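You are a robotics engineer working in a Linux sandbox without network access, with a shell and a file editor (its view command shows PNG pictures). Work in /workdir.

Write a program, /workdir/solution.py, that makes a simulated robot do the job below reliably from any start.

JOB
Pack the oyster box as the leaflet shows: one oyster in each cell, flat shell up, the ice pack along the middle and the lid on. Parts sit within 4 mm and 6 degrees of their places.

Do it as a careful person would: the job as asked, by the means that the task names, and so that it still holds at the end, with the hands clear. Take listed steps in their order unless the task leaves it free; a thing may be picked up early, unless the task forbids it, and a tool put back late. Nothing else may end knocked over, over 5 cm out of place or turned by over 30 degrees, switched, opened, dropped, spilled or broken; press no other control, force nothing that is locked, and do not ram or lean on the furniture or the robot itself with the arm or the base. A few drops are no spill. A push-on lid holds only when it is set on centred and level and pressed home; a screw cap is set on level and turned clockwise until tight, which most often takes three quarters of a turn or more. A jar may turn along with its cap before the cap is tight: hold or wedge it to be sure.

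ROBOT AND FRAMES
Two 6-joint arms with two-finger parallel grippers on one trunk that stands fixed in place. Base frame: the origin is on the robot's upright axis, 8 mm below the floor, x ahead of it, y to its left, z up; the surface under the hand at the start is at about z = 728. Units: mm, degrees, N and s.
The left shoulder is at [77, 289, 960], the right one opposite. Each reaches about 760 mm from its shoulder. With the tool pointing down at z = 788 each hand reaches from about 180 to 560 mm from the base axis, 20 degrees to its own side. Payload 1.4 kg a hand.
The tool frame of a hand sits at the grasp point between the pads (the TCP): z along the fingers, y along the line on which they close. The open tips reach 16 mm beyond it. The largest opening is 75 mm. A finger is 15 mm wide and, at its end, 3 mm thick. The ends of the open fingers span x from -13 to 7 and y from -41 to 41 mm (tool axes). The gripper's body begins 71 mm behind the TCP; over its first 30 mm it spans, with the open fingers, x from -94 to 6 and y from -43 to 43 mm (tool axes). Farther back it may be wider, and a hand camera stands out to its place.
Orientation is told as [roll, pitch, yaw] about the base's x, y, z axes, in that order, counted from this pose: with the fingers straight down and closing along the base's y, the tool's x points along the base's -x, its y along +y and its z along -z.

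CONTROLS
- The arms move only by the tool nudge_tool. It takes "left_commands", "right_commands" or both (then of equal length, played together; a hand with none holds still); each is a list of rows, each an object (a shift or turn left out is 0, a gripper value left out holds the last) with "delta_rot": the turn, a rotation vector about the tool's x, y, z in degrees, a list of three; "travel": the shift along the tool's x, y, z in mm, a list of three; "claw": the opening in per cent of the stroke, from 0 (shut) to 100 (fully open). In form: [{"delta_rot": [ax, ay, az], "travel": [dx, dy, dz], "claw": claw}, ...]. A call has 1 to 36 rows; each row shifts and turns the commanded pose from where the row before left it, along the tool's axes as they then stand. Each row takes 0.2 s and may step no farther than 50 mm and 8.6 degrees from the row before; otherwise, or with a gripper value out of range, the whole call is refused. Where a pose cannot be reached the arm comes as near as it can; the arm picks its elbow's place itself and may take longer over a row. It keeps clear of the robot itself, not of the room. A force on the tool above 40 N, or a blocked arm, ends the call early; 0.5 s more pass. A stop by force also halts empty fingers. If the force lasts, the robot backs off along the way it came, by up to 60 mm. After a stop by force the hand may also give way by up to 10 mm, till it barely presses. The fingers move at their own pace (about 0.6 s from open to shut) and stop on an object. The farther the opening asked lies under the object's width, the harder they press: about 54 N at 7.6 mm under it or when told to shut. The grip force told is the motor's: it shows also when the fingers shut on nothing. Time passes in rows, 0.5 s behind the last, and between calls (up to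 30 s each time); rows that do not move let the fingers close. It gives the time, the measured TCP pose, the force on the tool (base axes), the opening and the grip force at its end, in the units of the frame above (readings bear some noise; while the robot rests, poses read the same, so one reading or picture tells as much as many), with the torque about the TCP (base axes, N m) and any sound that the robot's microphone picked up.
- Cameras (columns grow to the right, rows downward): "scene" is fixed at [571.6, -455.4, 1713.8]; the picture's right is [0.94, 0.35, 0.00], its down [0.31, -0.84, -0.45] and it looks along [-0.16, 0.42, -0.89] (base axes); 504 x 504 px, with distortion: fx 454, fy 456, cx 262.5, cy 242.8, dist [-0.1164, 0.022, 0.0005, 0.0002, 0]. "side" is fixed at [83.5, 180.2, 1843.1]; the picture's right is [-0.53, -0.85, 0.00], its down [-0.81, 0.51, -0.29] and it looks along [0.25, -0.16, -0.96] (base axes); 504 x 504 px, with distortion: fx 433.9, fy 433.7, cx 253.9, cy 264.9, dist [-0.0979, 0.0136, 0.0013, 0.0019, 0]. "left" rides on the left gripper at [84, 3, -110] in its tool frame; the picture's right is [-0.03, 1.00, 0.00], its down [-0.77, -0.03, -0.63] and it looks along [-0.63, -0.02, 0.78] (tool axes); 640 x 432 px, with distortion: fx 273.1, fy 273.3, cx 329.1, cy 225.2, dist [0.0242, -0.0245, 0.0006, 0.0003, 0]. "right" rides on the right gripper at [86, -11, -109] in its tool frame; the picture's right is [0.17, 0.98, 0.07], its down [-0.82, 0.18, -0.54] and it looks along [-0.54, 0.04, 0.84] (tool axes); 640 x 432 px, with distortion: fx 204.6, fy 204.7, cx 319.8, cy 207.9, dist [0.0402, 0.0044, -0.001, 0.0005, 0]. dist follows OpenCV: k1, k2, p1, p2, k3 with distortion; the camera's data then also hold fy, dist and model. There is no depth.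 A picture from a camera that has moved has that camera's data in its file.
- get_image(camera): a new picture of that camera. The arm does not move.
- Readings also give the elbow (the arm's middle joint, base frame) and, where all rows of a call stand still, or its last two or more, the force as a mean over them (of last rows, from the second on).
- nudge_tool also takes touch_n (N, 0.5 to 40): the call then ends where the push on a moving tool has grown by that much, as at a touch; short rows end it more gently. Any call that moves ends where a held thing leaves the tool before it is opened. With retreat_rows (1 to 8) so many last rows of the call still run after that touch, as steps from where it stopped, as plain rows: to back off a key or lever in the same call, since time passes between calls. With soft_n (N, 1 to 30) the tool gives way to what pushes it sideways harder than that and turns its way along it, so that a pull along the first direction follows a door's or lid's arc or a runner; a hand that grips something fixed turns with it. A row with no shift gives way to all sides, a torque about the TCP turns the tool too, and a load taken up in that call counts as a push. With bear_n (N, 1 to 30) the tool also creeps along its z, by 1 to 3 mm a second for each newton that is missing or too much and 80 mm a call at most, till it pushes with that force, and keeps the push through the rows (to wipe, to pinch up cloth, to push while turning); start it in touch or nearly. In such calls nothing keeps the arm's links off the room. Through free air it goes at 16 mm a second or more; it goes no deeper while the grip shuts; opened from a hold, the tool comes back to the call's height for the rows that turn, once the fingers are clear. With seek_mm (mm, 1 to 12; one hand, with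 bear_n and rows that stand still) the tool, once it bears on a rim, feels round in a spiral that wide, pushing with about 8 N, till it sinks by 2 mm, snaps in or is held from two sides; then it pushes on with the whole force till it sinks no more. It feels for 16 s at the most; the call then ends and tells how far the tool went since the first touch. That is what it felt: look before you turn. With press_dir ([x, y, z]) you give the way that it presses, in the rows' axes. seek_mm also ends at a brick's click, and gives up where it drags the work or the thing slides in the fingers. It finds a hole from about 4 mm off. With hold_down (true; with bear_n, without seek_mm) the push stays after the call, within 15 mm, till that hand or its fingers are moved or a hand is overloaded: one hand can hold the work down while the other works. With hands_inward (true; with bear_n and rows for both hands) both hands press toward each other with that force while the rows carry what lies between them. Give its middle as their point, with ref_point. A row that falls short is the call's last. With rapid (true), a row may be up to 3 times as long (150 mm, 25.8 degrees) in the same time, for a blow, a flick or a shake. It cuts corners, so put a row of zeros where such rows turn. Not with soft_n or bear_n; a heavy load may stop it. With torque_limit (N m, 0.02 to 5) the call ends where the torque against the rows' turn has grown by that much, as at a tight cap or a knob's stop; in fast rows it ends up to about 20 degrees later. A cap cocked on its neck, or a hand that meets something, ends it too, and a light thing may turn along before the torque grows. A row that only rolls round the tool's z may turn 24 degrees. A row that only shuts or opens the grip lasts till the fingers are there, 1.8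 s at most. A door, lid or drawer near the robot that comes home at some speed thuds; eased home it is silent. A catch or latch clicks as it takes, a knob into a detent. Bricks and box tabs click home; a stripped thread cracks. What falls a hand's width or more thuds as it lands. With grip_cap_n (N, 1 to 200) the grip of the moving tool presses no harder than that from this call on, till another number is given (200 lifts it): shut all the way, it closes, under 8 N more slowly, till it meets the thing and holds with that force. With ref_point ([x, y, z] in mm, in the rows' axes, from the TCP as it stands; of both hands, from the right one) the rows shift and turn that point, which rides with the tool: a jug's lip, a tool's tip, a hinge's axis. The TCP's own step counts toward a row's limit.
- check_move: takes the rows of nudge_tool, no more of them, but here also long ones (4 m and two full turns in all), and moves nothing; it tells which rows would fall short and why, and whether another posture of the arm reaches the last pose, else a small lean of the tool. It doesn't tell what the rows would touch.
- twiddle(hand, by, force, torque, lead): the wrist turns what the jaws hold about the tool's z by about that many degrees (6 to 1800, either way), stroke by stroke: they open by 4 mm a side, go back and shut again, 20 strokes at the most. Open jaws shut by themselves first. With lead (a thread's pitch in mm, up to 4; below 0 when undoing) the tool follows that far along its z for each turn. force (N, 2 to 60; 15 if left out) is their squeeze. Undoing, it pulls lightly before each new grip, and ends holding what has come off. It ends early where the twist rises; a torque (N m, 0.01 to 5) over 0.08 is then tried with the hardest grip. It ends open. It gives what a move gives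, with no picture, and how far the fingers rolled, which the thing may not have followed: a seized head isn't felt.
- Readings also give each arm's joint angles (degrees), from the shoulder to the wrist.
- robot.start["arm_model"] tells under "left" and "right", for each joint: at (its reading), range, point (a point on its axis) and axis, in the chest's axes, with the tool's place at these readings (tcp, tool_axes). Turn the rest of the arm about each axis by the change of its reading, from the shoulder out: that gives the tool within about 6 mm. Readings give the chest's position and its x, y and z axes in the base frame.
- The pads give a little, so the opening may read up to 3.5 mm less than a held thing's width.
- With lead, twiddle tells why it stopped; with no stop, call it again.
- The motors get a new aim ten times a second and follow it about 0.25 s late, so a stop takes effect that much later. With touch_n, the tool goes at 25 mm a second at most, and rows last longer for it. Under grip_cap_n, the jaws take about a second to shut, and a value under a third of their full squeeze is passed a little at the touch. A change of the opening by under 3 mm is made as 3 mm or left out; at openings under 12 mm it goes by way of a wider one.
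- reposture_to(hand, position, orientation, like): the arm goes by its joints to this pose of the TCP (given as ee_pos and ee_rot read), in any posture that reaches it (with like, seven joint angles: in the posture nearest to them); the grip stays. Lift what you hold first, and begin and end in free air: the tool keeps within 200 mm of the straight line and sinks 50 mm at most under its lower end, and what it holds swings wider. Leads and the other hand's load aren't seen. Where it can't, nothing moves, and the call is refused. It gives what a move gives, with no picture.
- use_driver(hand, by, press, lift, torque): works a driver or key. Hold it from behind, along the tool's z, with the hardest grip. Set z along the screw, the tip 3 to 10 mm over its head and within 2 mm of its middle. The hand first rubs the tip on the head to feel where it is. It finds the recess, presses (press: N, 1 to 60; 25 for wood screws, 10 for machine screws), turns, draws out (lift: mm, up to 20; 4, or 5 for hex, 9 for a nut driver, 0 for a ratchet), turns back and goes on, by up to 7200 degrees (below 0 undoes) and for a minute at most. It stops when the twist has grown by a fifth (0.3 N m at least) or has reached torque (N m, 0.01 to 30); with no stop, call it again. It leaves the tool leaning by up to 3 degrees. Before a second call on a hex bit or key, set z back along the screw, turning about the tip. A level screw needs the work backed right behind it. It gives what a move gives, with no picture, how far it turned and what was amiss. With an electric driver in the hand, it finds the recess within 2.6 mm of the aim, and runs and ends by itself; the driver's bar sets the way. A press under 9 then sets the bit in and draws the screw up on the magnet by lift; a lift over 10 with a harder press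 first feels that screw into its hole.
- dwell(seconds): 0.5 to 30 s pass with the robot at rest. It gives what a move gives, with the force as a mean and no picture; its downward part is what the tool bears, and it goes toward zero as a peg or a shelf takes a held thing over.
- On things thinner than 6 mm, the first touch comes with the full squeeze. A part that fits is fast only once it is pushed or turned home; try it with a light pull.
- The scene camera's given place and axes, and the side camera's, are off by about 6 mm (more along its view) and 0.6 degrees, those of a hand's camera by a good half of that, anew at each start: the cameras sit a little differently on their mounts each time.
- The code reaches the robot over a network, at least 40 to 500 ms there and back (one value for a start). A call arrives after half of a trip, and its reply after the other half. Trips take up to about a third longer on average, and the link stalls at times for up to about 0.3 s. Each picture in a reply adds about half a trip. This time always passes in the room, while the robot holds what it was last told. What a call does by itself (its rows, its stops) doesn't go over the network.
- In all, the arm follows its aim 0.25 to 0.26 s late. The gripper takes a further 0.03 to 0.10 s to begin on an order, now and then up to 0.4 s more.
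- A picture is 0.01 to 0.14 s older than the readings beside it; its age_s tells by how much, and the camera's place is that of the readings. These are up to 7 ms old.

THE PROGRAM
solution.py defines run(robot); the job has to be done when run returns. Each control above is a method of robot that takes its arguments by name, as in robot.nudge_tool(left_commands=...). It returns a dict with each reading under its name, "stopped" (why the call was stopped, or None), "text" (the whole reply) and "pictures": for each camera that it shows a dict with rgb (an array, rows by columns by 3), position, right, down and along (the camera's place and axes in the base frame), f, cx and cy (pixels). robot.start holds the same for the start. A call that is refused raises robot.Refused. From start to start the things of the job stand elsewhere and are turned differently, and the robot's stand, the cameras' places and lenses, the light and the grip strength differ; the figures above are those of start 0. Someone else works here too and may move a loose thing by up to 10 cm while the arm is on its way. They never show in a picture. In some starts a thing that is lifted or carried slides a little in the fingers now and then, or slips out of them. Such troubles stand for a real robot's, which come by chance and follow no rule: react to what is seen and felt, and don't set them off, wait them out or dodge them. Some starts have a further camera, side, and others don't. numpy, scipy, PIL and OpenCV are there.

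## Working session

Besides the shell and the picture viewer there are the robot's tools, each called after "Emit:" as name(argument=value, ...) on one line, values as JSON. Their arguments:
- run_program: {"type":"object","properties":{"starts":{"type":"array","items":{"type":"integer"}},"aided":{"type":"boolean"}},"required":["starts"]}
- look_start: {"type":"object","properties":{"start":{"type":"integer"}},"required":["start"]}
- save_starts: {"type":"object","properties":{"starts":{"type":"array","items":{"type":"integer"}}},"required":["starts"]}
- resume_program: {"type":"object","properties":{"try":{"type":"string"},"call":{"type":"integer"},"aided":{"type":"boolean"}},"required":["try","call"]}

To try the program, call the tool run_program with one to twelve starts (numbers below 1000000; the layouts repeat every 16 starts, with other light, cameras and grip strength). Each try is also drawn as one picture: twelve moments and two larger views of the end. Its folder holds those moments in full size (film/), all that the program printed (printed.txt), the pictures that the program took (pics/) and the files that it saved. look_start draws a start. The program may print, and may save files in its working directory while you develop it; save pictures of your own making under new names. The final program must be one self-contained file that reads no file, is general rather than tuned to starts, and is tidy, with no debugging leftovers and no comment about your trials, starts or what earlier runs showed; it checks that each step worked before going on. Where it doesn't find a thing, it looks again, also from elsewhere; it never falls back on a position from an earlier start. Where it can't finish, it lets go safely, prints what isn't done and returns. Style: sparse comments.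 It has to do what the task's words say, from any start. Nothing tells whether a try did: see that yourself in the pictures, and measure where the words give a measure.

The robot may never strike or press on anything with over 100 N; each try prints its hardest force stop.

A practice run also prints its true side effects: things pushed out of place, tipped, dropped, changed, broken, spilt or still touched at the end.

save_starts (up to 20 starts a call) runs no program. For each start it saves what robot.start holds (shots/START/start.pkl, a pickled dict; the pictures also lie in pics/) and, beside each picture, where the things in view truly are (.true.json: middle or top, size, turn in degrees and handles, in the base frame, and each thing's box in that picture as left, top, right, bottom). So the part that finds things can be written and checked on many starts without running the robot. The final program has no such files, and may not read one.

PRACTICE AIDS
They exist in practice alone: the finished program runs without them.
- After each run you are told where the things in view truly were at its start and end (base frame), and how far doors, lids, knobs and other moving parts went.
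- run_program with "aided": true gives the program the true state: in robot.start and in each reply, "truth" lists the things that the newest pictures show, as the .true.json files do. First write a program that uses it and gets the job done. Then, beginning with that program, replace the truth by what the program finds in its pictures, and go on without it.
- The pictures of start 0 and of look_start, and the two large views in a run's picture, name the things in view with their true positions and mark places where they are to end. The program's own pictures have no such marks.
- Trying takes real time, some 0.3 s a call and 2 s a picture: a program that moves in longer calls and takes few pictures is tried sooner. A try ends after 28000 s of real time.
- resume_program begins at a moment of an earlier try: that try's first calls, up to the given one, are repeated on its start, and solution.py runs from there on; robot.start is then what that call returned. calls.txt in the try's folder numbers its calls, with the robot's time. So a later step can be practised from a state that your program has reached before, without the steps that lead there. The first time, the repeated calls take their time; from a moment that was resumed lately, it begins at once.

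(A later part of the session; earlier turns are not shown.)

```bash
cd /workdir; cat dev/hooks.py dev/x_1.py dev/build.py; python3 dev/build.py hooks x_1; wc -l solution.py
```

```text
# ---- dev hooks
import pickle as _pickle, time as _time
np.set_printoptions(precision=2, suppress=True, linewidth=200)
_out = open('out.txt', 'w')
_truth = open('truth.pkl', 'wb')
def P(*a): print(*a, file=_out, flush=True)
class Spy:
    def __init__(s, robot):
        s.r = robot; s.start = robot.start; s.Refused = robot.Refused; s.n = 0; s.f = open('texts.txt', 'w'); s.truth = robot.start.get('truth'); s.t = 0
    def __getstate__(s): return {}
    def __getattr__(s, name):
        if name.startswith('__'): raise AttributeError(name)
        def call(**k):
            t = _time.time(); r = getattr(s.r, name)(**k); s.n += 1; s.t = r.get('time_s', s.t)
            if r.get('truth') and name == 'get_image': _pickle.dump((s.n, r['truth']), _truth); _truth.flush()
            print(s.n, name, {a: len(b) if 'commands' in a else b for a, b in k.items()}, 'real %.1f' % (_time.time() - t), r['text'].replace('\n', ' | '), file=s.f, flush=True)
            return r
        return call
import os as _os, glob as _glob, traceback as _tb
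_G = {'spy': None, 'depth': 0, 'k': 0}
def _err(a, b):
    t = to_twist(shift(*-b[:3, 3]) @ a @ inverse(b) @ shift(*b[:3, 3])); return '[%.1f %.1f %.1f|%.1f %.1f %.1f]' % tuple(t)
def L(*a): P('%d t%.0f' % (_G['spy'].n, _G['spy'].t) + ' ' * _G['depth'], *a)
def _wrap(cls, name, before=None, after=None):
    f = getattr(cls, name) if cls else globals()[name]
    def g(*a, **k):
        if before: before(*a, **k)
        _G['depth'] += 1
        try: r = f(*a, **k)
        finally: _G['depth'] -= 1
        if after: after(r, *a, **k)
        return r
    setattr(cls, name, g) if cls else globals().__setitem__(name, g)
_follow = open('follow.pkl', 'wb'); _aligns = open('aligns.pkl', 'wb')
def _b_follow(s, *a, **k): _G['from'] = s.angles
def _a_follow(r, s, path, *a, **k): _pickle.dump((_G['spy'].n, s.side, _G['from'], np.array(path), r, s.angles, s.friction.copy(), s.load and s.load.kind), _follow); _follow.flush()
_wrap(Arm, 'follow', _b_follow, _a_follow)
_wrap(Arm, 'steer', lambda s, p, *a, **k: _G.update(e=_err(s.pose, p)), lambda r, s, p, *a, **k: L('steer', _G['e'], '->', _err(s.pose, p)))
_wrap(Arm, 'press', lambda s, *a, **k: _G.update(p=s.pose), lambda r, s, f, *a, **k: L('press', f, 'moved', _err(s.pose, _G['p'])))
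_wrap(Arm, 'set_gap', None, lambda r, s, g, *a, **k: L('gap %.1f -> %.1f F %.0f' % (g, s.gap, s.reading('gripper_force'))))
_wrap(Arm, 'read', None, lambda r, s, rep: [L('TEXT', l) for l in rep.get('text', '').split('\n') if any(w in l.lower() for w in ('sound', 'heard', 'short', 'stop', 'click', 'thud'))] if _G['spy'] else 0)
def _desc(g): return 'x%.0f p%.0f r%.0f' % (apply(g, PAD)[0], np.arcsin(g[2, 0]) / DEG, np.arcsin(g[2, 1]) / DEG)
_wrap(Job, 'grip', lambda s, l: L('GRIP', l.arm.side, l.part.kind, l.part.pose[:3, 3].round(), _desc(l.taking), 'to', l.goal[:3, 3].round()))
_wrap(Planner, 'lean', None, lambda r, *a: L('lean', to_twist(r[0])[3:5].round(), '%.1f' % r[1]))
_wrap(Job, 'release', lambda s, a: s.errand and s.errand.part is a.load and L('RELEASE', to_twist(inverse(s.errand.goal) @ a.pose @ a.held).round(1)))
_wrap(Job, 'put', lambda s, e: L('PUT', e.part.kind))
_wrap(Errand, 'expect_below', lambda s, h: L('height %.1f' % s.height))
_wrap(Errand, 'wiggle', None, lambda r, s, t, b, *a: L('wiggled', _err(s.arm.pose, s.hand(b))))
_wrap(Job, 'misfit', None, lambda r, s, p, slot: r < 5 and L('MISFIT %.2f' % r, p.kind, min((to_twist(inverse(g) @ p.pose).round(1) for g in s.table.the('box').pose @ slot), key=lambda t: abs(t[5]))))
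_wrap(Job, 'recover', lambda s: L('RECOVER', s.part.kind))
_wrap(Job, 'locate', None, lambda r, s, p: L('LOCATED', p.kind, p.pose[:3, 3].round()))
_wrap(Job, 'advance', lambda s, *a: save(s))
_wrap(Job, 'recover', lambda s: save(s))
_wrap(Table, 'find_pan', lambda s, v, p: _pickle.dump([_bare(x) for x in v], open('views.pkl', 'wb')))
_print = print
def print(*a, **k):
    if not k: L('SAY', *a)
    _print(*a, **k)
def _bare(v):
    v = copy(v); v.arm = None; v.rgb = cv2.imencode('.jpg', v.rgb[..., ::-1], [1, 97])[1]; return v
def _lite(p): return (p.kind, p.pose.copy()) if isinstance(p, Part) and p.kind != 'pan' else None
def _b_align(part, *a, **k): _G['a'] = part.pose
def _a_align(r, part, views, scene, spread, *a, **k):
    if _G.get('quiet'): return
    _G['k'] += 1; L('align#%d' % _G['k'], part.kind, '%.2f %.0f' % r, to_twist(inverse(_G['a']) @ part.pose).round(1))
    _pickle.dump((_G['k'], _G['job'].table.scale, part.kind, _G['a'], part.pose, [_bare(v) for v in views], [_lite(p) for p in scene if p is not part and _lite(p)], spread), _aligns); _aligns.flush()
_wrap(None, 'recognise', _b_align, _a_align)
_wrap(Table, 'search', None, lambda r, s, p, *a: L('SEARCH', p.kind, r[0].pose[:3, 3].round(), '%.2f %.0f' % r[1]))
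_wrap(None, 'best_fit', lambda *a, **k: _G.update(quiet=1), lambda r, *a, **k: _G.update(quiet=0))
Part.failed_grasps = (); Solid.berth = 0
def save(job):
    keep = [(a.robot, a.reply) for a in job.arms]
    for a in job.arms: a.robot, a.reply = None, {k: v for k, v in a.reply.items() if k != 'pictures'}
    _pickle.dump(job, open('ck_%d.pkl' % _G['spy'].n, 'wb')); L('ck')
    for a, k in zip(job.arms, keep): a.robot, a.reply = k
class _Un(_pickle.Unpickler):
    def find_class(s, m, n): return globals()[n] if n in globals() and isinstance(globals()[n], type) and 'numpy' not in m else super().find_class(m, n)
def begin(robot, resume=None):
    import sys, types
    if __name__ not in sys.modules or getattr(sys.modules[__name__], 'Job', 0) is not Job:
        m = types.ModuleType('sol_dev'); m.__dict__.update(globals()); sys.modules['sol_dev'] = m
        for c in list(globals().values()):
            if isinstance(c, type) and c.__module__ == __name__: c.__module__ = 'sol_dev'
    robot = _G['spy'] = Spy(robot)
    if resume:
        job = _Un(open(f'/workdir/runs/{resume[0]}/ck_{resume[1]}.pkl', 'rb')).load(); robot.n = resume[1]
        for a in job.arms: a.robot = robot; a.read(robot.start)
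    else: job = Job(robot)
    _G['job'] = job
    return job
RESUME={}
def run(robot):
    key=round(robot.start['time_s'])
    job=begin(robot,RESUME.get(key))
    try:
        if key not in RESUME:job.persist(job.survey,3);job.attempt(job.draw_box_near,3)
        elif len(RESUME[key])>2:job.recover()
        for step in STEPS:
            if step[0] in job.left_to_do:job.pack(*step)
    except Exception:P(_tb.format_exc())
    try:
        job.withdraw()
    except Exception:P(_tb.format_exc())
    L('END',job.left_to_do)
import sys,glob
s=''.join(open(f).read() for f in sorted(glob.glob('/workdir/src/*.py')))
for f in sys.argv[1:]:s+='\n'+open(f'/workdir/dev/{f}.py').read()
compile(s,'solution.py','exec');open('/workdir/solution.py','w').write(s)
2216 solution.py
```

Emit:
run_program(starts=[42,44,54,60,61,62], aided=true)

```text
start 42: the program ran to its end; ended at 1460 s after 514 calls; force stops 0; side effects: none; picture: runs/023_start42/film.png
truly, at the start (base frame, mm): oyster box middle [491.0, 54.0, 754.0], turned -15.0 degrees; long divider middle [625.0, 291.0, 748.0], turned -102.0 degrees; short divider middle [658.0, 284.0, 748.0], turned 78.0 degrees; short divider middle [691.0, 277.0, 748.0], turned 78.0 degrees; cupped oyster middle [416.0, -187.0, 744.0], turned 61.0 degrees; cupped oyster middle [407.0, -262.0, 744.0], turned 115.0 degrees; cupped oyster middle [355.0, -337.0, 744.0], turned 20.0 degrees; cupped oyster middle [307.0, -143.0, 744.0], turned -141.0 degrees; cupped oyster middle [309.0, -219.0, 744.0], turned -132.0 degrees; cupped oyster middle [273.0, -315.0, 744.0], turned -88.0 degrees; ice pack middle [567.0, -232.0, 731.0], turned -120.0 degrees; box lid middle [476.0, 427.0, 736.0], turned -110.0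 degrees; ice pan middle [348.0, -236.0, 731.0], turned -108.0 degrees
truly, at the end (base frame, mm): oyster box middle [460.0, 46.0, 754.0], turned -13.0 degrees; long divider middle [460.0, 46.0, 746.0], turned 167.0 degrees; short divider middle [422.0, 55.0, 746.0], turned 77.0 degrees; short divider middle [497.0, 37.0, 746.0], turned -103.0 degrees; cupped oyster middle [523.0, -17.0, 739.0], turned 167.0 degrees; cupped oyster middle [448.0, -1.0, 739.0], turned 166.0 degrees; cupped oyster middle [372.0, 15.0, 739.0], turned 166.0 degrees; cupped oyster middle [468.0, 94.0, 739.0], turned 167.0 degrees; cupped oyster middle [546.0, 76.0, 739.0], turned 165.0 degrees; cupped oyster middle [395.0, 110.0, 739.0], turned 167.0 degrees; ice pack middle [460.0, 46.0, 773.0], turned 167.0 degrees; box lid middle [459.0, 47.0, 793.0], turned 167.0 degrees; ice pan middle [348.0, -236.0, 731.0], turned -108.0 degrees; yellow gift tin middle [319.0, -815.0, 749.0], turned -58.0 degrees
Trying again: the oyster is not where it was.
Trying again: the right arm was stopped: stopped in row 7 (right hand): the held thing left the tool; the commanded pose is now the measured one.

start 44: the program ran to its end; ended at 1418 s after 539 calls; force stops 0; side effects: none; picture: runs/023_start44/film.png
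truly, at the start (base frame, mm): oyster box middle [350.0, 246.0, 762.0], turned -88.0 degrees; long divider middle [460.0, 588.0, 756.0], turned -107.0 degrees; short divider middle [501.0, 582.0, 756.0], turned 67.0 degrees; short divider middle [533.0, 569.0, 756.0], turned 67.0 degrees; cupped oyster middle [432.0, -9.0, 752.0], turned 88.0 degrees; cupped oyster middle [470.0, -76.0, 752.0], turned 141.0 degrees; cupped oyster middle [471.0, -174.0, 752.0], turned -100.0 degrees; cupped oyster middle [341.0, -42.0, 752.0], turned -119.0 degrees; cupped oyster middle [348.0, -135.0, 752.0], turned 66.0 degrees; cupped oyster middle [356.0, -211.0, 752.0], turned -156.0 degrees; ice pack middle [621.0, -183.0, 738.0], turned 88.0 degrees; box lid middle [235.0, 552.0, 743.0], turned -87.0 degrees; divider block middle [501.0, 582.0, 739.0], turned -113.0 degrees; ice pan middle [402.0, -105.0, 738.0], turned -83.0 degrees; yellow gift tin middle [491.0, -710.0, 740.0], turned 67.0 degrees
truly, at the end (base frame, mm): oyster box middle [345.0, 251.0, 762.0], turned -87.0 degrees; long divider middle [345.0, 251.0, 753.0], turned 93.0 degrees; short divider middle [343.0, 290.0, 753.0], turned 3.0 degrees; short divider middle [347.0, 212.0, 753.0], turned 3.0 degrees; cupped oyster middle [389.0, 332.0, 746.0], turned 92.0 degrees; cupped oyster middle [291.0, 327.0, 746.0], turned 93.0 degrees; cupped oyster middle [299.0, 169.0, 746.0], turned 92.0 degrees; cupped oyster middle [397.0, 174.0, 746.0], turned 92.0 degrees; cupped oyster middle [392.0, 254.0, 746.0], turned 92.0 degrees; cupped oyster middle [295.0, 248.0, 746.0], turned 92.0 degrees; ice pack middle [345.0, 249.0, 780.0], turned 93.0 degrees; box lid middle [346.0, 251.0, 801.0], turned 93.0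 degrees; divider block middle [498.0, 581.0, 739.0], turned -113.0 degrees; yellow gift tin middle [491.0, -710.0, 740.0], turned 67.0 degrees; ice pan middle [402.0, -105.0, 738.0], turned -83.0 degrees

start 54: the program ran to its end; ended at 2436 s after 791 calls; force stops 0; side effects: none; picture: runs/023_start54/film.png
truly, at the start (base frame, mm): oyster box middle [437.0, 142.0, 743.0], turned -173.0 degrees; long divider middle [542.0, 415.0, 737.0], turned -102.0 degrees; short divider middle [574.0, 408.0, 737.0], turned 78.0 degrees; short divider middle [607.0, 401.0, 737.0], turned 78.0 degrees; cupped oyster middle [367.0, -126.0, 734.0], turned -87.0 degrees; cupped oyster middle [367.0, -215.0, 734.0], turned -159.0 degrees; cupped oyster middle [343.0, -305.0, 734.0], turned 168.0 degrees; cupped oyster middle [270.0, -130.0, 734.0], turned -90.0 degrees; cupped oyster middle [251.0, -217.0, 734.0], turned -17.0 degrees; cupped oyster middle [228.0, -319.0, 734.0], turned -120.0 degrees; ice pack middle [598.0, -197.0, 720.0], turned 81.0 degrees; box lid middle [378.0, 481.0, 725.0], turned -102.0 degrees; ice pan middle [309.0, -222.0, 721.0], turned -97.0 degrees; divider block middle [574.0, 408.0, 721.0], turned -102.0 degrees; leaflet middle [739.0, 154.0, 836.0], turned -95.0 degrees
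truly, at the end (base frame, mm): oyster box middle [426.0, 132.0, 743.0], turned -174.0 degrees; long divider middle [426.0, 132.0, 735.0], turned -174.0 degrees; short divider middle [464.0, 136.0, 735.0], turned -84.0 degrees; short divider middle [389.0, 128.0, 735.0], turned 96.0 degrees; cupped oyster middle [498.0, 189.0, 728.0], turned 5.0 degrees; cupped oyster middle [433.0, 82.0, 728.0], turned 5.0 degrees; cupped oyster middle [356.0, 74.0, 728.0], turned 6.0 degrees; cupped oyster middle [422.0, 181.0, 728.0], turned 6.0 degrees; cupped oyster middle [508.0, 93.0, 728.0], turned 6.0 degrees; cupped oyster middle [346.0, 172.0, 728.0], turned 8.0 degrees; ice pack middle [425.0, 131.0, 761.0], turned 6.0 degrees; box lid middle [427.0, 132.0, 782.0], turned -174.0 degrees; ice pan middle [309.0, -223.0, 721.0], turned -97.0 degrees; divider block middle [586.0, 405.0, 721.0], turned -100.0 degrees; yellow gift tin middle [273.0, -812.0, 723.0], turned 43.0 degrees
Trying again: the left arm does not reach there.
Trying again: the block was not found.
Trying again: the block was not found.
Trying again: the left arm was stopped: stopped in row 8 (left hand): the held thing left the tool; the commanded pose is now the measured one.
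Trying again: the left arm was stopped: stopped in row 10 (left hand): the held thing left the tool; the commanded pose is now the measured one.
Trying again: the oyster is not where it was.
Trying again: the box is not where it was.

start 60: the program ran to its end; ended at 1522 s after 568 calls; force stops 0; side effects: none; picture: runs/023_start60/film.png
truly, at the start (base frame, mm): oyster box middle [350.0, 246.0, 762.0], turned -88.0 degrees; long divider middle [460.0, 588.0, 756.0], turned -107.0 degrees; short divider middle [501.0, 582.0, 756.0], turned 67.0 degrees; short divider middle [532.0, 569.0, 756.0], turned 67.0 degrees; cupped oyster middle [432.0, -9.0, 752.0], turned 88.0 degrees; cupped oyster middle [470.0, -76.0, 752.0], turned 141.0 degrees; cupped oyster middle [471.0, -174.0, 752.0], turned -100.0 degrees; cupped oyster middle [341.0, -42.0, 752.0], turned -119.0 degrees; cupped oyster middle [348.0, -134.0, 752.0], turned 66.0 degrees; cupped oyster middle [356.0, -211.0, 752.0], turned -156.0 degrees; ice pack middle [621.0, -183.0, 738.0], turned 88.0 degrees; box lid middle [235.0, 552.0, 743.0], turned -87.0 degrees; divider block middle [501.0, 582.0, 739.0], turned -113.0 degrees; ice pan middle [402.0, -105.0, 738.0], turned -83.0 degrees
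truly, at the end (base frame, mm): oyster box middle [362.0, 252.0, 762.0], turned -90.0 degrees; long divider middle [361.0, 252.0, 753.0], turned 90.0 degrees; short divider middle [361.0, 292.0, 753.0], turned 0.0 degrees; short divider middle [362.0, 213.0, 753.0], turned 0.0 degrees; cupped oyster middle [411.0, 332.0, 746.0], turned 91.0 degrees; cupped oyster middle [409.0, 174.0, 746.0], turned 90.0 degrees; cupped oyster middle [312.0, 174.0, 746.0], turned 90.0 degrees; cupped oyster middle [313.0, 253.0, 746.0], turned 91.0 degrees; cupped oyster middle [410.0, 253.0, 746.0], turned 91.0 degrees; cupped oyster middle [311.0, 331.0, 746.0], turned 91.0 degrees; ice pack middle [361.0, 250.0, 780.0], turned 91.0 degrees; box lid middle [361.0, 252.0, 801.0], turned 90.0 degrees; divider block middle [498.0, 580.0, 739.0], turned -112.0 degrees; yellow gift tin middle [491.0, -709.0, 740.0], turned 67.0 degrees; ice pan middle [402.0, -105.0, 738.0], turned -83.0 degrees
Trying again: the short divider caught on something.
Trying again: the left arm was stopped: stopped in row 7 (left hand): the held thing left the tool; the commanded pose is now the measured one.

start 61: the program ran to its end; ended at 1779 s after 478 calls; force stops 0; side effects: none; picture: runs/023_start61/film.png
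truly, at the start (base frame, mm): oyster box middle [306.0, 250.0, 754.0], turned 8.0 degrees; long divider middle [317.0, 570.0, 740.0], turned -80.0 degrees; short divider middle [371.0, 572.0, 748.0], turned 103.0 degrees; short divider middle [405.0, 580.0, 748.0], turned 103.0 degrees; cupped oyster middle [399.0, -18.0, 743.0], turned -68.0 degrees; cupped oyster middle [440.0, -67.0, 743.0], turned 129.0 degrees; cupped oyster middle [471.0, -123.0, 743.0], turned -57.0 degrees; cupped oyster middle [309.0, -21.0, 743.0], turned -107.0 degrees; cupped oyster middle [342.0, -105.0, 743.0], turned 27.0 degrees; cupped oyster middle [350.0, -201.0, 743.0], turned 99.0 degrees; ice pack middle [565.0, -28.0, 730.0], turned 95.0 degrees; box lid middle [171.0, 579.0, 735.0], turned -81.0 degrees; divider block middle [371.0, 572.0, 731.0], turned -77.0 degrees; ice pan middle [385.0, -90.0, 730.0], turned -68.0 degrees; leaflet middle [668.0, 237.0, 845.0], turned -72.0 degrees
truly, at the end (base frame, mm): oyster box middle [306.0, 250.0, 754.0], turned 8.0 degrees; long divider middle [317.0, 570.0, 740.0], turned -80.0 degrees; short divider middle [371.0, 572.0, 748.0], turned 103.0 degrees; short divider middle [405.0, 580.0, 748.0], turned 103.0 degrees; cupped oyster middle [399.0, -18.0, 743.0], turned -68.0 degrees; cupped oyster middle [440.0, -67.0, 743.0], turned 129.0 degrees; cupped oyster middle [471.0, -123.0, 743.0], turned -57.0 degrees; cupped oyster middle [309.0, -21.0, 743.0], turned -107.0 degrees; cupped oyster middle [342.0, -105.0, 743.0], turned 27.0 degrees; cupped oyster middle [350.0, -201.0, 743.0], turned 99.0 degrees; ice pack middle [565.0, -28.0, 730.0], turned 95.0 degrees; box lid middle [171.0, 579.0, 735.0], turned -81.0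 degrees; divider block middle [371.0, 572.0, 731.0], turned -77.0 degrees; yellow gift tin middle [571.0, -703.0, 732.0], turned 33.0 degrees
truly, parts that move: blue gift box left inner wall turns from 90 (shut) to 0 (open) degrees: 0 at the start, 0 to 0 on the way, 0 at the end
Trying again: the long divider is not where it was.
Trying again: the block was not found.
Trying again: the block was not found.
Trying again: the block was not found.
Trying again: the long divider is not where it was.
Trying again: the box was not found.
Trying again: the box was not found.
Trying again: the block was not found.
Trying again: the box was not found.
Trying again: the box was not found.

start 62: the program ran to its end; ended at 1054 s after 395 calls; force stops 0; side effects: none; picture: runs/023_start62/film.png
truly, at the start (base frame, mm): oyster box middle [450.0, 105.0, 758.0], turned -139.0 degrees; long divider middle [599.0, 390.0, 751.0], turned -103.0 degrees; short divider middle [635.0, 381.0, 751.0], turned 77.0 degrees; short divider middle [671.0, 373.0, 751.0], turned 77.0 degrees; cupped oyster middle [392.0, -157.0, 746.0], turned 75.0 degrees; cupped oyster middle [377.0, -224.0, 746.0], turned 123.0 degrees; cupped oyster middle [357.0, -314.0, 746.0], turned 86.0 degrees; cupped oyster middle [299.0, -109.0, 746.0], turned 39.0 degrees; cupped oyster middle [280.0, -188.0, 746.0], turned 33.0 degrees; cupped oyster middle [258.0, -267.0, 746.0], turned 27.0 degrees; ice pack middle [575.0, -222.0, 732.0], turned 168.0 degrees; box lid middle [451.0, 437.0, 738.0], turned -99.0 degrees; ice pan middle [322.0, -206.0, 732.0], turned -108.0 degrees; divider block middle [635.0, 381.0, 733.0], turned -103.0 degrees
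truly, at the end (base frame, mm): oyster box middle [418.0, 75.0, 758.0], turned -134.0 degrees; long divider middle [418.0, 74.0, 748.0], turned 46.0 degrees; short divider middle [390.0, 44.0, 748.0], turned 136.0 degrees; short divider middle [623.0, 345.0, 751.0], turned 69.0 degrees; cupped oyster middle [392.0, -158.0, 746.0], turned 74.0 degrees; cupped oyster middle [377.0, -225.0, 746.0], turned 122.0 degrees; cupped oyster middle [357.0, -315.0, 746.0], turned 86.0 degrees; cupped oyster middle [299.0, -110.0, 746.0], turned 39.0 degrees; cupped oyster middle [279.0, -189.0, 746.0], turned 33.0 degrees; cupped oyster middle [257.0, -267.0, 746.0], turned 27.0 degrees; ice pack middle [575.0, -222.0, 732.0], turned 168.0 degrees; box lid middle [427.0, 437.0, 738.0], turned -107.0 degrees; ice pan middle [322.0, -207.0, 732.0], turned -108.0 degrees; yellow gift tin middle [218.0, -757.0, 733.0], turned -15.0 degrees; divider block middle [587.0, 356.0, 733.0], turned -111.0 degrees
Trying again: the box is not where it was.
Trying again: the short divider caught on something.
Trying again: the short divider caught on something.
Trying again: the short divider caught on something.
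Trying again: one end of the short divider caught on the rim.
Trying again: the short divider caught on something.
Trying again: the short divider caught on something.
Trying again: the short divider caught on something.
Trying again: the left arm does not reach there.
Trying again: the short divider caught on something.
Trying again: the short divider caught on something.
```

```bash
cd /workdir/dev; head -c 5000 ../runs/023_start61/out.txt; echo; cat lg.sh sy.sh
```

```text
81 t213 ck
81 t213  GRIP left long divider [421. 282. 721.] x13 p-5 r0 to [305. 251. 727.]
85 t258   align#1 long divider 0.00 0 [ 0.  -0.3  0.   0.   0.  -0.4]
85 t258 SAY Trying again: the long divider is not where it was.
85 t258 ck
85 t258  RECOVER long divider
91 t277    SEARCH block [387. 249. 727.] 0.50 420
97 t301    SEARCH block [238. 226. 727.] 0.46 756
101 t310    SEARCH block [245. 235. 727.] 0.45 1353
101 t310   LOCATED block [396. 266. 721.]
108 t337    SEARCH long divider [424. 254. 729.] 0.59 74
114 t356    SEARCH long divider [310. 159. 727.] 0.71 333
118 t366    SEARCH long divider [431. 258. 729.] 0.58 452
118 t366   LOCATED long divider [421. 282. 721.]
122 t374    SEARCH block [294. 203. 727.] 0.52 542
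126 t383    SEARCH block [297. 203. 727.] 0.51 1133
131 t402    SEARCH block [245. 240. 727.] 0.43 1545
131 t402   LOCATED block [396. 266. 721.]
131 t402 SAY Trying again: the block was not found.
131 t402 ck
131 t402  RECOVER long divider
137 t426    SEARCH block [233. 245. 727.] 0.43 294
144 t461    SEARCH block [240. 237. 727.] 0.38 850
149 t482    SEARCH block [243. 248. 727.] 0.41 1247
149 t482   LOCATED block [396. 266. 721.]
154 t501    SEARCH long divider [433. 228. 729.] 0.93 60
154 t501   LOCATED long divider [433. 228. 729.]
160 t523    SEARCH block [290. 185. 727.] 0.49 303
166 t546    SEARCH block [329. 307. 727.] 0.41 1059
170 t558    SEARCH block [344. 192. 727.] 0.44 1570
170 t558   LOCATED block [396. 266. 721.]
170 t558 SAY Trying again: the block was not found.
170 t558 ck
170 t558  RECOVER long divider
177 t589    SEARCH block [355. 197. 727.] 0.41 616
183 t610    SEARCH block [394. 269. 721.] 0.38 1341
187 t620    SEARCH block [343. 202. 727.] 0.44 1672
187 t620   LOCATED block [396. 266. 721.]
194 t645    SEARCH long divider [433. 231. 729.] 0.53 175
202 t674    SEARCH long divider [318. 151. 721.] 0.86 148
202 t674   LOCATED long divider [318. 151. 721.]
208 t697    SEARCH block [399. 266. 721.] 0.44 429
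213 t712    SEARCH block [325. 314. 727.] 0.44 917
217 t720    SEARCH block [344. 195. 727.] 0.49 989
217 t720   LOCATED block [396. 266. 721.]
217 t720 SAY Trying again: the block was not found.
217 t720 ck
217 t720  RECOVER long divider
223 t742    SEARCH box [306. 251. 721.] 0.73 1145
231 t779    SEARCH box [306. 251. 721.] 0.73 2295
235 t794    SEARCH box [305. 250. 721.] 0.75 3797
235 t794   LOCATED box [305. 250. 721.]
239 t812    SEARCH long divider [320. 151. 721.] 0.82 328
243 t824    SEARCH long divider [327. 152. 721.] 0.95 525
243 t824   LOCATED long divider [327. 152. 721.]
243 t824 ck
243 t824  GRIP left long divider [327. 152. 721.] x0 p-5 r0 to [305. 250. 727.]
247 t841   align#2 long divider 0.00 0 [0. 0. 0. 0. 0. 0.]
247 t841 SAY Trying again: the long divider is not where it was.
247 t841 ck
247 t841  RECOVER long divider
253 t860    SEARCH box [307. 251. 721.] 0.80 1066
261 t894    SEARCH box [307. 251. 721.] 0.70 2229
267 t919    SEARCH box [307. 251. 721.] 0.69 3465
267 t919   LOCATED box [305. 250. 721.]
273 t948    SEARCH long divider [327. 152. 721.] 0.95 179
273 t948   LOCATED long divider [327. 152. 721.]
279 t971    SEARCH box [305. 250. 721.] 0.65 1225
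287 t1006    SEARCH box [305. 250. 721.] 0.70 2516
291 t1021    SEARCH box [305. 251. 721.] 0.67 3828
291 t1021   LOCATED box [305. 250. 721.]
291 t1021 SAY Trying again: the box was not found.
291 t1021 ck
291 t1021  RECOVER long divider
297 t1047    SEARCH box [305. 250. 721.] 0.71 1156
305 t1080    SEARCH box [307. 251. 721.] 0.70 2247
311 t1107    SEARCH box [307. 250. 721.] 0.67 3638
311 t1107   LOCATED box [305. 250. 721.]
317 t1136    SEARCH long divider [430. 293. 729.] 0.96 51
317 t1136   LOCATED long divider [430. 293. 729.]
323 t1163    SEARCH box [305. 250. 721.] 0.71 1290
331 t1202    SEARCH box [305. 250. 721.] 0.69 2472
335 t1212    SEARCH box [306. 250. 721.] 0.69 3709
335 t1212   LOCATED box [305. 250. 721.]
335 t1212 SAY Trying again: the box was not found.
335 t1212 ck
335 t1212  RECOVER long divider
339 t1229    SEARCH block [384. 263. 727.] 0.44 552
347 t1262    SEARCH block [383. 265. 721.] 0.44 913
351 t1276    SEARCH block [383. 265. 721.] 0.42 1599
351 t1276   LOCATED block [395. 265. 721.]
355 t1288    SEARCH long divider [431. 252. 729.] 0.79 100
363 t1324    SEARCH long divider [425. 287. 729.] 0.55 309
367 t1332    SEARCH long divider [317. 149. 721.] 0.79 161
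367 t1332   LOCATED long divider [317. 149. 721.]
372 t1352    SEARCH block [341. 205. 727.] 0.51 454
377 t1372    SEARCH block [241. 246. 727.] 0.51 911
381 t1384    SEARCH block [241. 245. 727.] 0.45 1219
381 t1384   LOCATED block [395. 265. 721.]
381 t1384 SAY Trying again: the block was not found.
381 t1384 ck
381 t1384  RECOVER long divider
388 t1415    SEARCH box [306. 250. 721.] 0.69 1205
396 t1450    SEARCH box [306. 250. 721.] 0.68 2207
400 t1466    SEARCH box [305. 250. 721.] 0.69 3586
400 t1466   LOCATED box [305. 250. 721.]
404 t1481    SEARCH long divider [315. 148. 721.] 0.75 324
408 t1492 
#!/bin/bash
# lg.sh run from to : compact log
awk -v a=$2 -v b=$3 '$1+0>=a && $1+0<=b' /workdir/runs/$1/out.txt | sed -E 's/ t[0-9]+ +/ /; s/steer \[[^]]*\] ->/st/; s/ +/ /g; s/-?0\.0?([] |])/0\1/g; s/\[ /[/; s/ \]/]/; s/ divider//' | cut -c1-120 | paste -sd';' | fold -w 4000
#!/bin/bash
# sy.sh run [lines] [max]: the lines before each trouble
grep -B${2:-3} -m${3:-9} SAY /workdir/runs/$1/out.txt | sed -E 's/ t[0-9]+ +/ /; s/steer \[[^]]*\] ->/st/; s/ +/ /g; s/-?0\.0?([] |])/0\1/g; s/\[ /[/; s/ \]/]/; s/ divider//; s/Trying again: //' | cut -c1-100 | paste -sd';' | sed 's/;--;/\n/g'
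```

View /workdir/runs/023_start61/film.png

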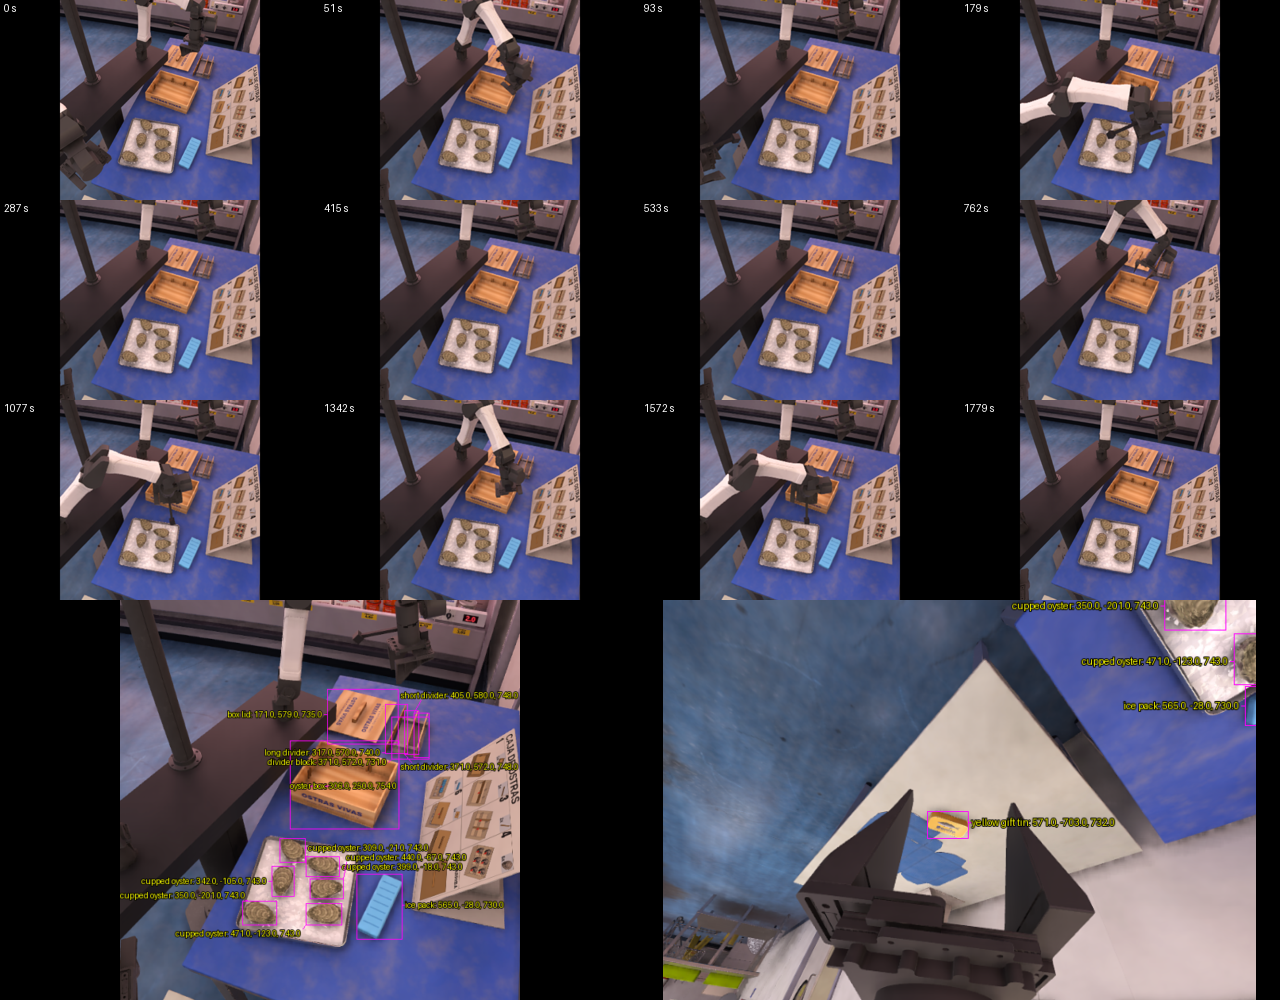

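```bash
cd /workdir; cat src/06_search.py src/03_view.py
```

```text
# ---------------------------------------------------------------- finding things

WORK_AREA = (0, -520), (950, 800)


def covers(corners, points, margin=0.0):
    """Whether the points lie, seen from above, this far within the hull of the corners."""
    sides = ConvexHull(corners[:, :2]).equations
    return np.max(points[..., :2] @ sides[:, :2].T + sides[:, 2], -1) < -margin


def outlines(corners, poses):
    """Points round the hull of the corners as seen from above, for each of these poses."""
    ring = corners[ConvexHull(corners[:, :2]).vertices]
    points = np.vstack([np.linspace(a, b, int(np.linalg.norm(b - a) / 18) + 1, endpoint=False)
                        for a, b in zip(ring, np.roll(ring, 1, 0))])
    return points @ np.swapaxes(poses[..., :3, :3], -1, -2) + poses[..., None, :3, 3]


class Area:
    """A grid over a piece of the table."""

    def __init__(self, low, high, step=3.0):
        self.low, self.step = np.array(low[:2], float), step
        self.grid = np.dstack(np.meshgrid(*[np.arange(a, b, step) for a, b in zip(low[:2], high)], indexing="ij"))

    def colours(self, views, kind, height, screens=(), beyond=0.0):
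        """How well each point at this height looks like the kind from all sides; NaN where it is not seen."""
        points = np.c_[self.grid.reshape(-1, 2), np.full(self.grid.size // 2, height)]
        total, count = np.zeros((2, len(points)))
        for view in views:
            pixels = view.project(points)
            seen = view.contains(pixels)
            seen[seen] = ~hidden(view.eye, points[seen] + beyond * (points[seen] - view.eye), screens)
            total[seen] += (0.1 + 0.9 * likeness(kind, sample(view.rgb, pixels[seen]))) ** -0.5
            count += seen
        return np.where(count > 0, (count / np.maximum(total, 1)) ** 2, np.nan).reshape(self.grid.shape[:2])

    def likely_poses(self, part, views, scene, count):
        """Poses, as high and as tilted as the part's own, at which its footprint suits the colours best."""
        start = shift(*-part.middle[:2]) @ part.pose
        corners = apply(start, part.shape.corners)
        radii = np.linalg.norm(corners[:, :2], axis=1)
        height = corners[np.argmax(radii + 0.01 * corners[:, 2]), 2] - 2
        colours = self.colours(views, part.kind, height, scene, 0.5 if "divider" in part.kind else 0)
        colours = np.nan_to_num(colours - 0.5).astype(np.float32)
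        half = int((radii.max() + 16) / self.step)
        cells = (np.indices((2 * half + 1,) * 2).transpose(1, 2, 0) - half) * self.step
        best, best_yaw = np.full(colours.shape, -1.0), np.zeros(colours.shape)
        for yaw in np.arange(0, 360 if part.kind == "oyster" else 180, 1.5 * self.step / radii.max() / DEG):
            sides = ConvexHull(apply(turn_z(yaw), corners)[:, :2]).equations
            distance = np.max(cells @ sides[:, :2].T + sides[:, 2], -1)
            inside, around = (distance < 0) & (distance > -20), (distance > 3) & (distance < 13)
            score = cv2.filter2D(colours, -1, inside / inside.sum() - 0.7 * around / around.sum(), borderType=0)
            best, best_yaw = np.maximum(score, best), np.where(score > best, yaw, best_yaw)
        poses = []
        for _ in range(count):
            cell = np.unravel_index(best.argmax(), best.shape)
            poses.append(shift(*self.grid[cell]) @ turn_z(best_yaw[cell]) @ start)
            away = (self.grid - self.grid[cell]) @ turn_z(best_yaw[cell])[:2, :2]
            best[np.all(np.abs(away) < np.maximum(0.3 * np.ptp(corners[:, :2], axis=0), 12), -1)] = -1
        return poses


def best_fit(part, poses, views, scene, spread, tries=24, riders=()):
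    """Tries the part at each pose; gives the twin that fits best, and its fit."""
    best = part, Fit(0.0, 0.0)
    for pose in poses:
        twin, *twins = map(copy, (part, *riders))
        twin.move(pose, twins)
        fit = recognise(twin, views, scene, spread, tries, twins)
        if merit(fit) > merit(best[1]) and all(twin.clearance(other) > -4 for other in scene):
            best = twin, fit
    return best


def merit(fit):
    return fit.share * fit.length / (fit.length + 20)


def convincing(part, fit):
    return fit.share > (0.62 if part.kind == "box" else 0.72) and fit.length > 25


def level(along, across, yaw, height=0.01, tilt=0.01):
    """The doubt about the pose of a thing that stands about level."""
    return along, across, height, tilt, tilt, yaw


class Table:
    """What is known of the things."""

    def __init__(self):
        self.height, self.scale, self.parts = 720.0, 1.0, []
        self.surely_top = None

    def resize(self, height, scale):
        for part in self.parts:
            part.pose = raised(part.pose, height - self.height)
            part.resize(scale)
        self.height, self.scale = height, scale

    def new(self, kind, height=0.0):
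        part = Part(kind, self.scale, shift(z=self.height + height))
        if kind == "ice pack":
            part.shadow_top = self.height + 8
        return part

    def every(self, kind):
        return [part for part in self.parts if kind in part.kind]

    def the(self, kind):
        return self.every(kind)[0]

    def without(self, *parts):
        return [part for part in self.parts if part not in parts]

    def riders(self, holder):
        """The things that stand in the box or in the block."""
        top = {"box": RIM - 4, "block": BLOCK_PLATE + 6}.get(holder.kind, -np.inf) * self.scale
        return [part for part in self.without(holder)
                if part.pose[2, 3] - holder.pose[2, 3] < top and covers(holder.corners, part.middle)]

    def floor(self, points):
        """The height of the level surface beneath each point."""
        floors = {"box": FLOOR * self.scale, "block": BLOCK_PLATE * self.scale, "pan": ICE_LEVEL,
                  "lid": LID_TOP * self.scale}
        return self.height + np.max([floors.get(part.kind, 0) * covers(part.corners, points) for part in self.parts], 0)

    def set_down(self, part, pose):
        """The pose in which the part comes to rest on whatever lies beneath it there."""
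        pose = levelled(pose, 0)
        foot = outlines(part.shape.corners[part.shape.corners[:, 2] < 9], pose)
        foot[:, 2] = self.floor(foot)
        edges = np.vstack([apply(other.pose, other.shape.surface) for other in self.parts if other.kind != "leaflet"])
        planes = ConvexHull(np.vstack([foot, edges[covers(foot, edges, 3)], pose[:3, 3]])).equations
        planes = planes[planes[:, 2] > 0.01]
        heights = -(planes[:, :2] @ pose[:2, 3] + planes[:, 3]) / planes[:, 2]
        tilt = np.cross(UP, planes[heights.argmin(), :3]) / DEG
        return from_twist([*pose[:2, 3], heights.min(), *tilt]) @ turn_z(yaw_of(pose))

    def lacking(self, *parts):
        rest = copy(self)
        rest.parts = self.without(*parts)
        return rest

    def search(self, part, riders, views):
        """Looks for a part around where it was last; gives the twin that fits best, and its fit."""
        rest, area = self.lacking(part, *riders), Area(part.middle - 200, part.middle + 200)
        poses = [pose for height in (FLOOR, DIVIDER_TOP)
                 for pose in area.likely_poses(self.new(part.kind, height), views, rest.parts, 4)]
        if part.kind == "oyster":
            poses = [pose @ turn_z(yaw) for pose in poses for yaw in (-15, 15, 165, 195)]
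        else:
            poses = [pose @ turn_z(180 * (pose[:3, 0] @ part.pose[:3, 0] < 0)) for pose in poses]
        yaw = 400 / part.shape.radius
        flat = [part.pose] + [levelled(pose, rest.floor(pose[:3, 3])) for pose in poses]
        best = best_fit(part, flat, views, rest.parts, level(5, 5, yaw), 40, riders)
        if part.kind in ("oyster", "ice pack", "lid"):
            poses += [part.pose, best[0].pose]
            for doubt in level(9, 9, 1.5 * yaw, 5, yaw), level(3, 3, yaw / 2, 2, yaw / 2):
                propped = best_fit(part, [rest.set_down(part, pose) for pose in poses], views, rest.parts, doubt, 150)
                poses = [propped[0].pose]
            if merit(propped[1]) > merit(best[1]) + 0.03:
                best = propped
        return best

    def add(self, part, fit):
        if merit(fit) < 0.55:
            raise Trouble(f"the {part.kind} was not found")
        self.parts.append(part)

    def find_lid(self, views):
        """The lid also tells the table's height and the size of the things."""
        found = []
        for self.scale in np.arange(0.91, 1.08, 0.02):
            lid = self.new("lid")
            poses = Area(*WORK_AREA, 5).likely_poses(lid, views, [], 2)
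            found.append((best_fit(lid, poses, views, [], level(6, 6, 2, 8, 0.5)), self.scale))
        (lid, fit), self.scale = max(found, key=lambda entry: merit(entry[0][1]))
        lid.pose = shift(*lid.pose[:3, 3]) @ turn_z(yaw_of(lid.pose))
        self.height = lid.pose[2, 3]
        self.add(lid, fit)

    def find(self, kind, views):
        part = self.new(kind)
        poses = Area(*WORK_AREA).likely_poses(part, views, self.parts, 3)
        self.add(*best_fit(part, poses, views, self.parts, level(5, 5, 2), 40))

    def find_leaflet(self, views):
        part = self.new("leaflet")
        poses = Area((450, -300), (1000, 700), 10).likely_poses(part, views, self.parts, 3)
        facing = [pose @ turn_z(180 * (pose[0, 1] < 0)) for pose in poses]
        self.add(*best_fit(part, facing, views, self.parts, level(15, 15, 4), 40))

    def find_dividers(self, views):
        group, rows = self.new("dividers", BLOCK_PLATE * self.scale), []
        for pose, yaw in itertools.product(Area(*WORK_AREA, 5).likely_poses(group, views, self.parts, 2), (0, 180)):
            row = [Part(kind, self.scale, pose @ turn_z(yaw) @ shift(y=slot * BLOCK_PITCH * self.scale))
                   for kind, slot in (("long divider", -1), ("short divider", 0), ("short divider", 1))]
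            total = 0
            for k, part in enumerate(row):
                beside_block = [part.pose @ shift(0, -12, -BLOCK_PLATE * self.scale)] * (k == 0)
                row[k], fit = best_fit(part, [part.pose] + beside_block, views, self.parts + row[:k] + row[k + 1:],
                                       level(10, 6, 3), 60)
                total += merit(fit)
            rows.append((total, row))
        row = max(rows, key=lambda entry: entry[0])[1]
        return row + [Part("block", self.scale, raised(row[1].pose, -BLOCK_PLATE * self.scale))]

    def find_oysters(self, views):
        part = self.new("oyster", ICE_LEVEL)
        found = [best_fit(part, [pose @ turn_z(yaw) for yaw in (-15, 15, 165, 195)], views, self.parts, level(4, 4, 10))
                 for pose in Area(*WORK_AREA, 4).likely_poses(part, views, self.parts, 12)]
        for part, fit in sorted(found, key=lambda entry: -merit(entry[1])):
            if len(self.every("oyster")) < len(CELLS) and all(part.clearance(other) > -4 for other in self.parts):
                self.add(part, fit)
        if len(self.every("oyster")) < len(CELLS):
            raise Trouble("not all oysters were found")

    def study_oysters(self, views):
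        oysters = self.every("oyster")
        for part in oysters:
            both_ways = part.pose, part.pose @ turn_z(180)
            part.pose = best_fit(part, both_ways, views, self.without(part), level(3, 2, 4))[0].pose
        pattern = Pattern(oysters, views, self.parts)
        for part in oysters:
            part.pattern = pattern

    def find_pan(self, views, points):
        """The pan is the patch of ice around these points."""
        area = Area(points.min(0) - 150, points.max(0)[:2] + 150)
        ice = area.colours(views, "ice", self.height + ICE_LEVEL, self.without(*self.every("pan"))) > 0.45
        for part in self.parts:
            if part.kind in ("oyster", "ice pack") and abs(part.pose[2, 3] - self.height - ICE_LEVEL) < 4:
                ice |= covers(part.corners, area.grid)
        labels = cv2.connectedComponents(cv2.morphologyEx(ice.astype(np.uint8), cv2.MORPH_OPEN, np.ones((5, 5))))[1]
        counts = np.bincount(labels[covers(points, area.grid)], minlength=2)[1:]
        (x, y), (length, width), yaw = cv2.minAreaRect(area.grid[labels == 1 + counts.argmax()].astype(np.float32))
        if not 170 < min(length, width) <= max(length, width) < 340:
            raise Trouble("the ice pan was not found")
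        pan = Part("pan", 1.0, shift(x, y, self.height) @ turn_z(yaw))
        pan.shape = Shape(pan_pieces(length / 2 + 7, width / 2 + 7), 8)
        self.parts = self.without(*self.every("pan")) + [pan]


# ---------------------------------------------------------------- pictures

PIXEL = 1 / 230
TABLE_GREEN = 95


def camera_pose(picture):
    pose = shift(*picture["position"])
    pose[:3, :3] = Rotation.from_matrix(np.c_[picture["right"], picture["down"], picture["along"]]).as_matrix()
    return pose


def sample(image, pixels):
    """Bilinear values of an image at (column, row) positions of any shape."""
    flat = pixels.reshape(-1, 2).astype(np.float32)
    padded = np.zeros((len(flat) // 1024 + 1, 1024, 2), np.float32)
    padded.reshape(-1, 2)[:len(flat)] = flat
    values = cv2.remap(image, padded, None, cv2.INTER_LINEAR, borderMode=cv2.BORDER_REPLICATE)
    return values.reshape((-1,) + image.shape[2:])[:len(flat)].reshape(pixels.shape[:-1] + image.shape[2:])


def hidden(eye, points, solids):
    result = np.zeros(len(points), bool)
    for solid in solids:
        back = inverse(solid.pose)
        result[~result] = solid.shape.hides(apply(back, eye), apply(back, points[~result]))
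    return result


class View:
    """A picture with its camera."""

    def __init__(self, picture):
        self.rgb, self.pose = np.ascontiguousarray(picture["rgb"]), camera_pose(picture)
        self.focal = np.array([picture["f"], picture.get("fy", picture["f"])])
        self.centre = np.array([picture["cx"], picture["cy"]])
        self.distortion = np.array(picture.get("dist", [0.0] * 5), float)
        self.size = np.array(self.rgb.shape[1::-1])
        self.free = np.ones(self.size[::-1] // 4 + 1, bool)
        self.arm = self.q = self.lag = None

    @property
    def eye(self):
        return self.pose[:3, 3]

    def project(self, points):
        local = (points - self.eye) @ self.pose[:3, :3]
        depth = np.maximum(local[..., 2], 1e-3)
        x, y = np.clip(local[..., 0] / depth, -9, 9), np.clip(local[..., 1] / depth, -9, 9)
        k1, k2, p1, p2, k3 = self.distortion
        r2 = np.minimum(x * x + y * y, 3.0)
        gain = 1 + r2 * (k1 + r2 * (k2 + r2 * k3))
        return np.stack([x * gain + 2 * p1 * x * y + p2 * (r2 + 2 * x * x),
                         y * gain + 2 * p2 * x * y + p1 * (r2 + 2 * y * y)], -1) * self.focal + self.centre

    def rays(self, pixels):
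        """Unit directions in the camera's own axes."""
        matrix = np.array([[self.focal[0], 0, self.centre[0]], [0, self.focal[1], self.centre[1]], [0, 0, 1]])
        flat = cv2.undistortPointsIter(np.array(pixels, float).reshape(-1, 1, 2), matrix, self.distortion,
                                       None, None, (3, 30, 1e-6)).reshape(-1, 2)
        return unit(np.c_[flat, np.ones(len(flat))])

    def mask(self, solids, margin=1):
        """Leaves out the pixels that these solids cover."""
        grid = np.indices(self.free.shape).reshape(2, -1).T[:, ::-1] * 4 + 1.5
        far = apply(self.pose, 3000 * self.rays(grid))
        covered = hidden(self.eye, far, solids).reshape(self.free.shape).astype(np.uint8)
        self.free = cv2.dilate(covered, np.ones((2 * margin + 1,) * 2)) == 0

    def contains(self, pixels):
        inside = np.all((pixels > 3) & (pixels < self.size - 4), axis=-1)
        inside &= np.sum(((pixels - self.centre) / self.focal) ** 2, -1) < 2.25
        cells = (pixels * inside[..., None] // 4).astype(int)
        return inside & self.free[cells[..., 1], cells[..., 0]]

    def sees(self, points, solids):
        seen = self.contains(self.project(points))
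        seen[seen] = ~hidden(self.eye, points[seen], solids)
        return seen

    def grain(self, point):
        """How many mm of a level surface one pixel spans there."""
        ray = self.eye - point
        return ray @ ray / (abs(ray[2]) * self.focal[0]) if self.contains(self.project(point[None]))[0] else np.inf

    def slopes(self, points, normals):
        """How far each point's picture moves along its normal per mm of the point."""
        here = self.project(points)
        return np.stack([np.sum((self.project(points + 0.1 * e) - here) * normals, 1) * 10 for e in np.eye(3)], 1)
```

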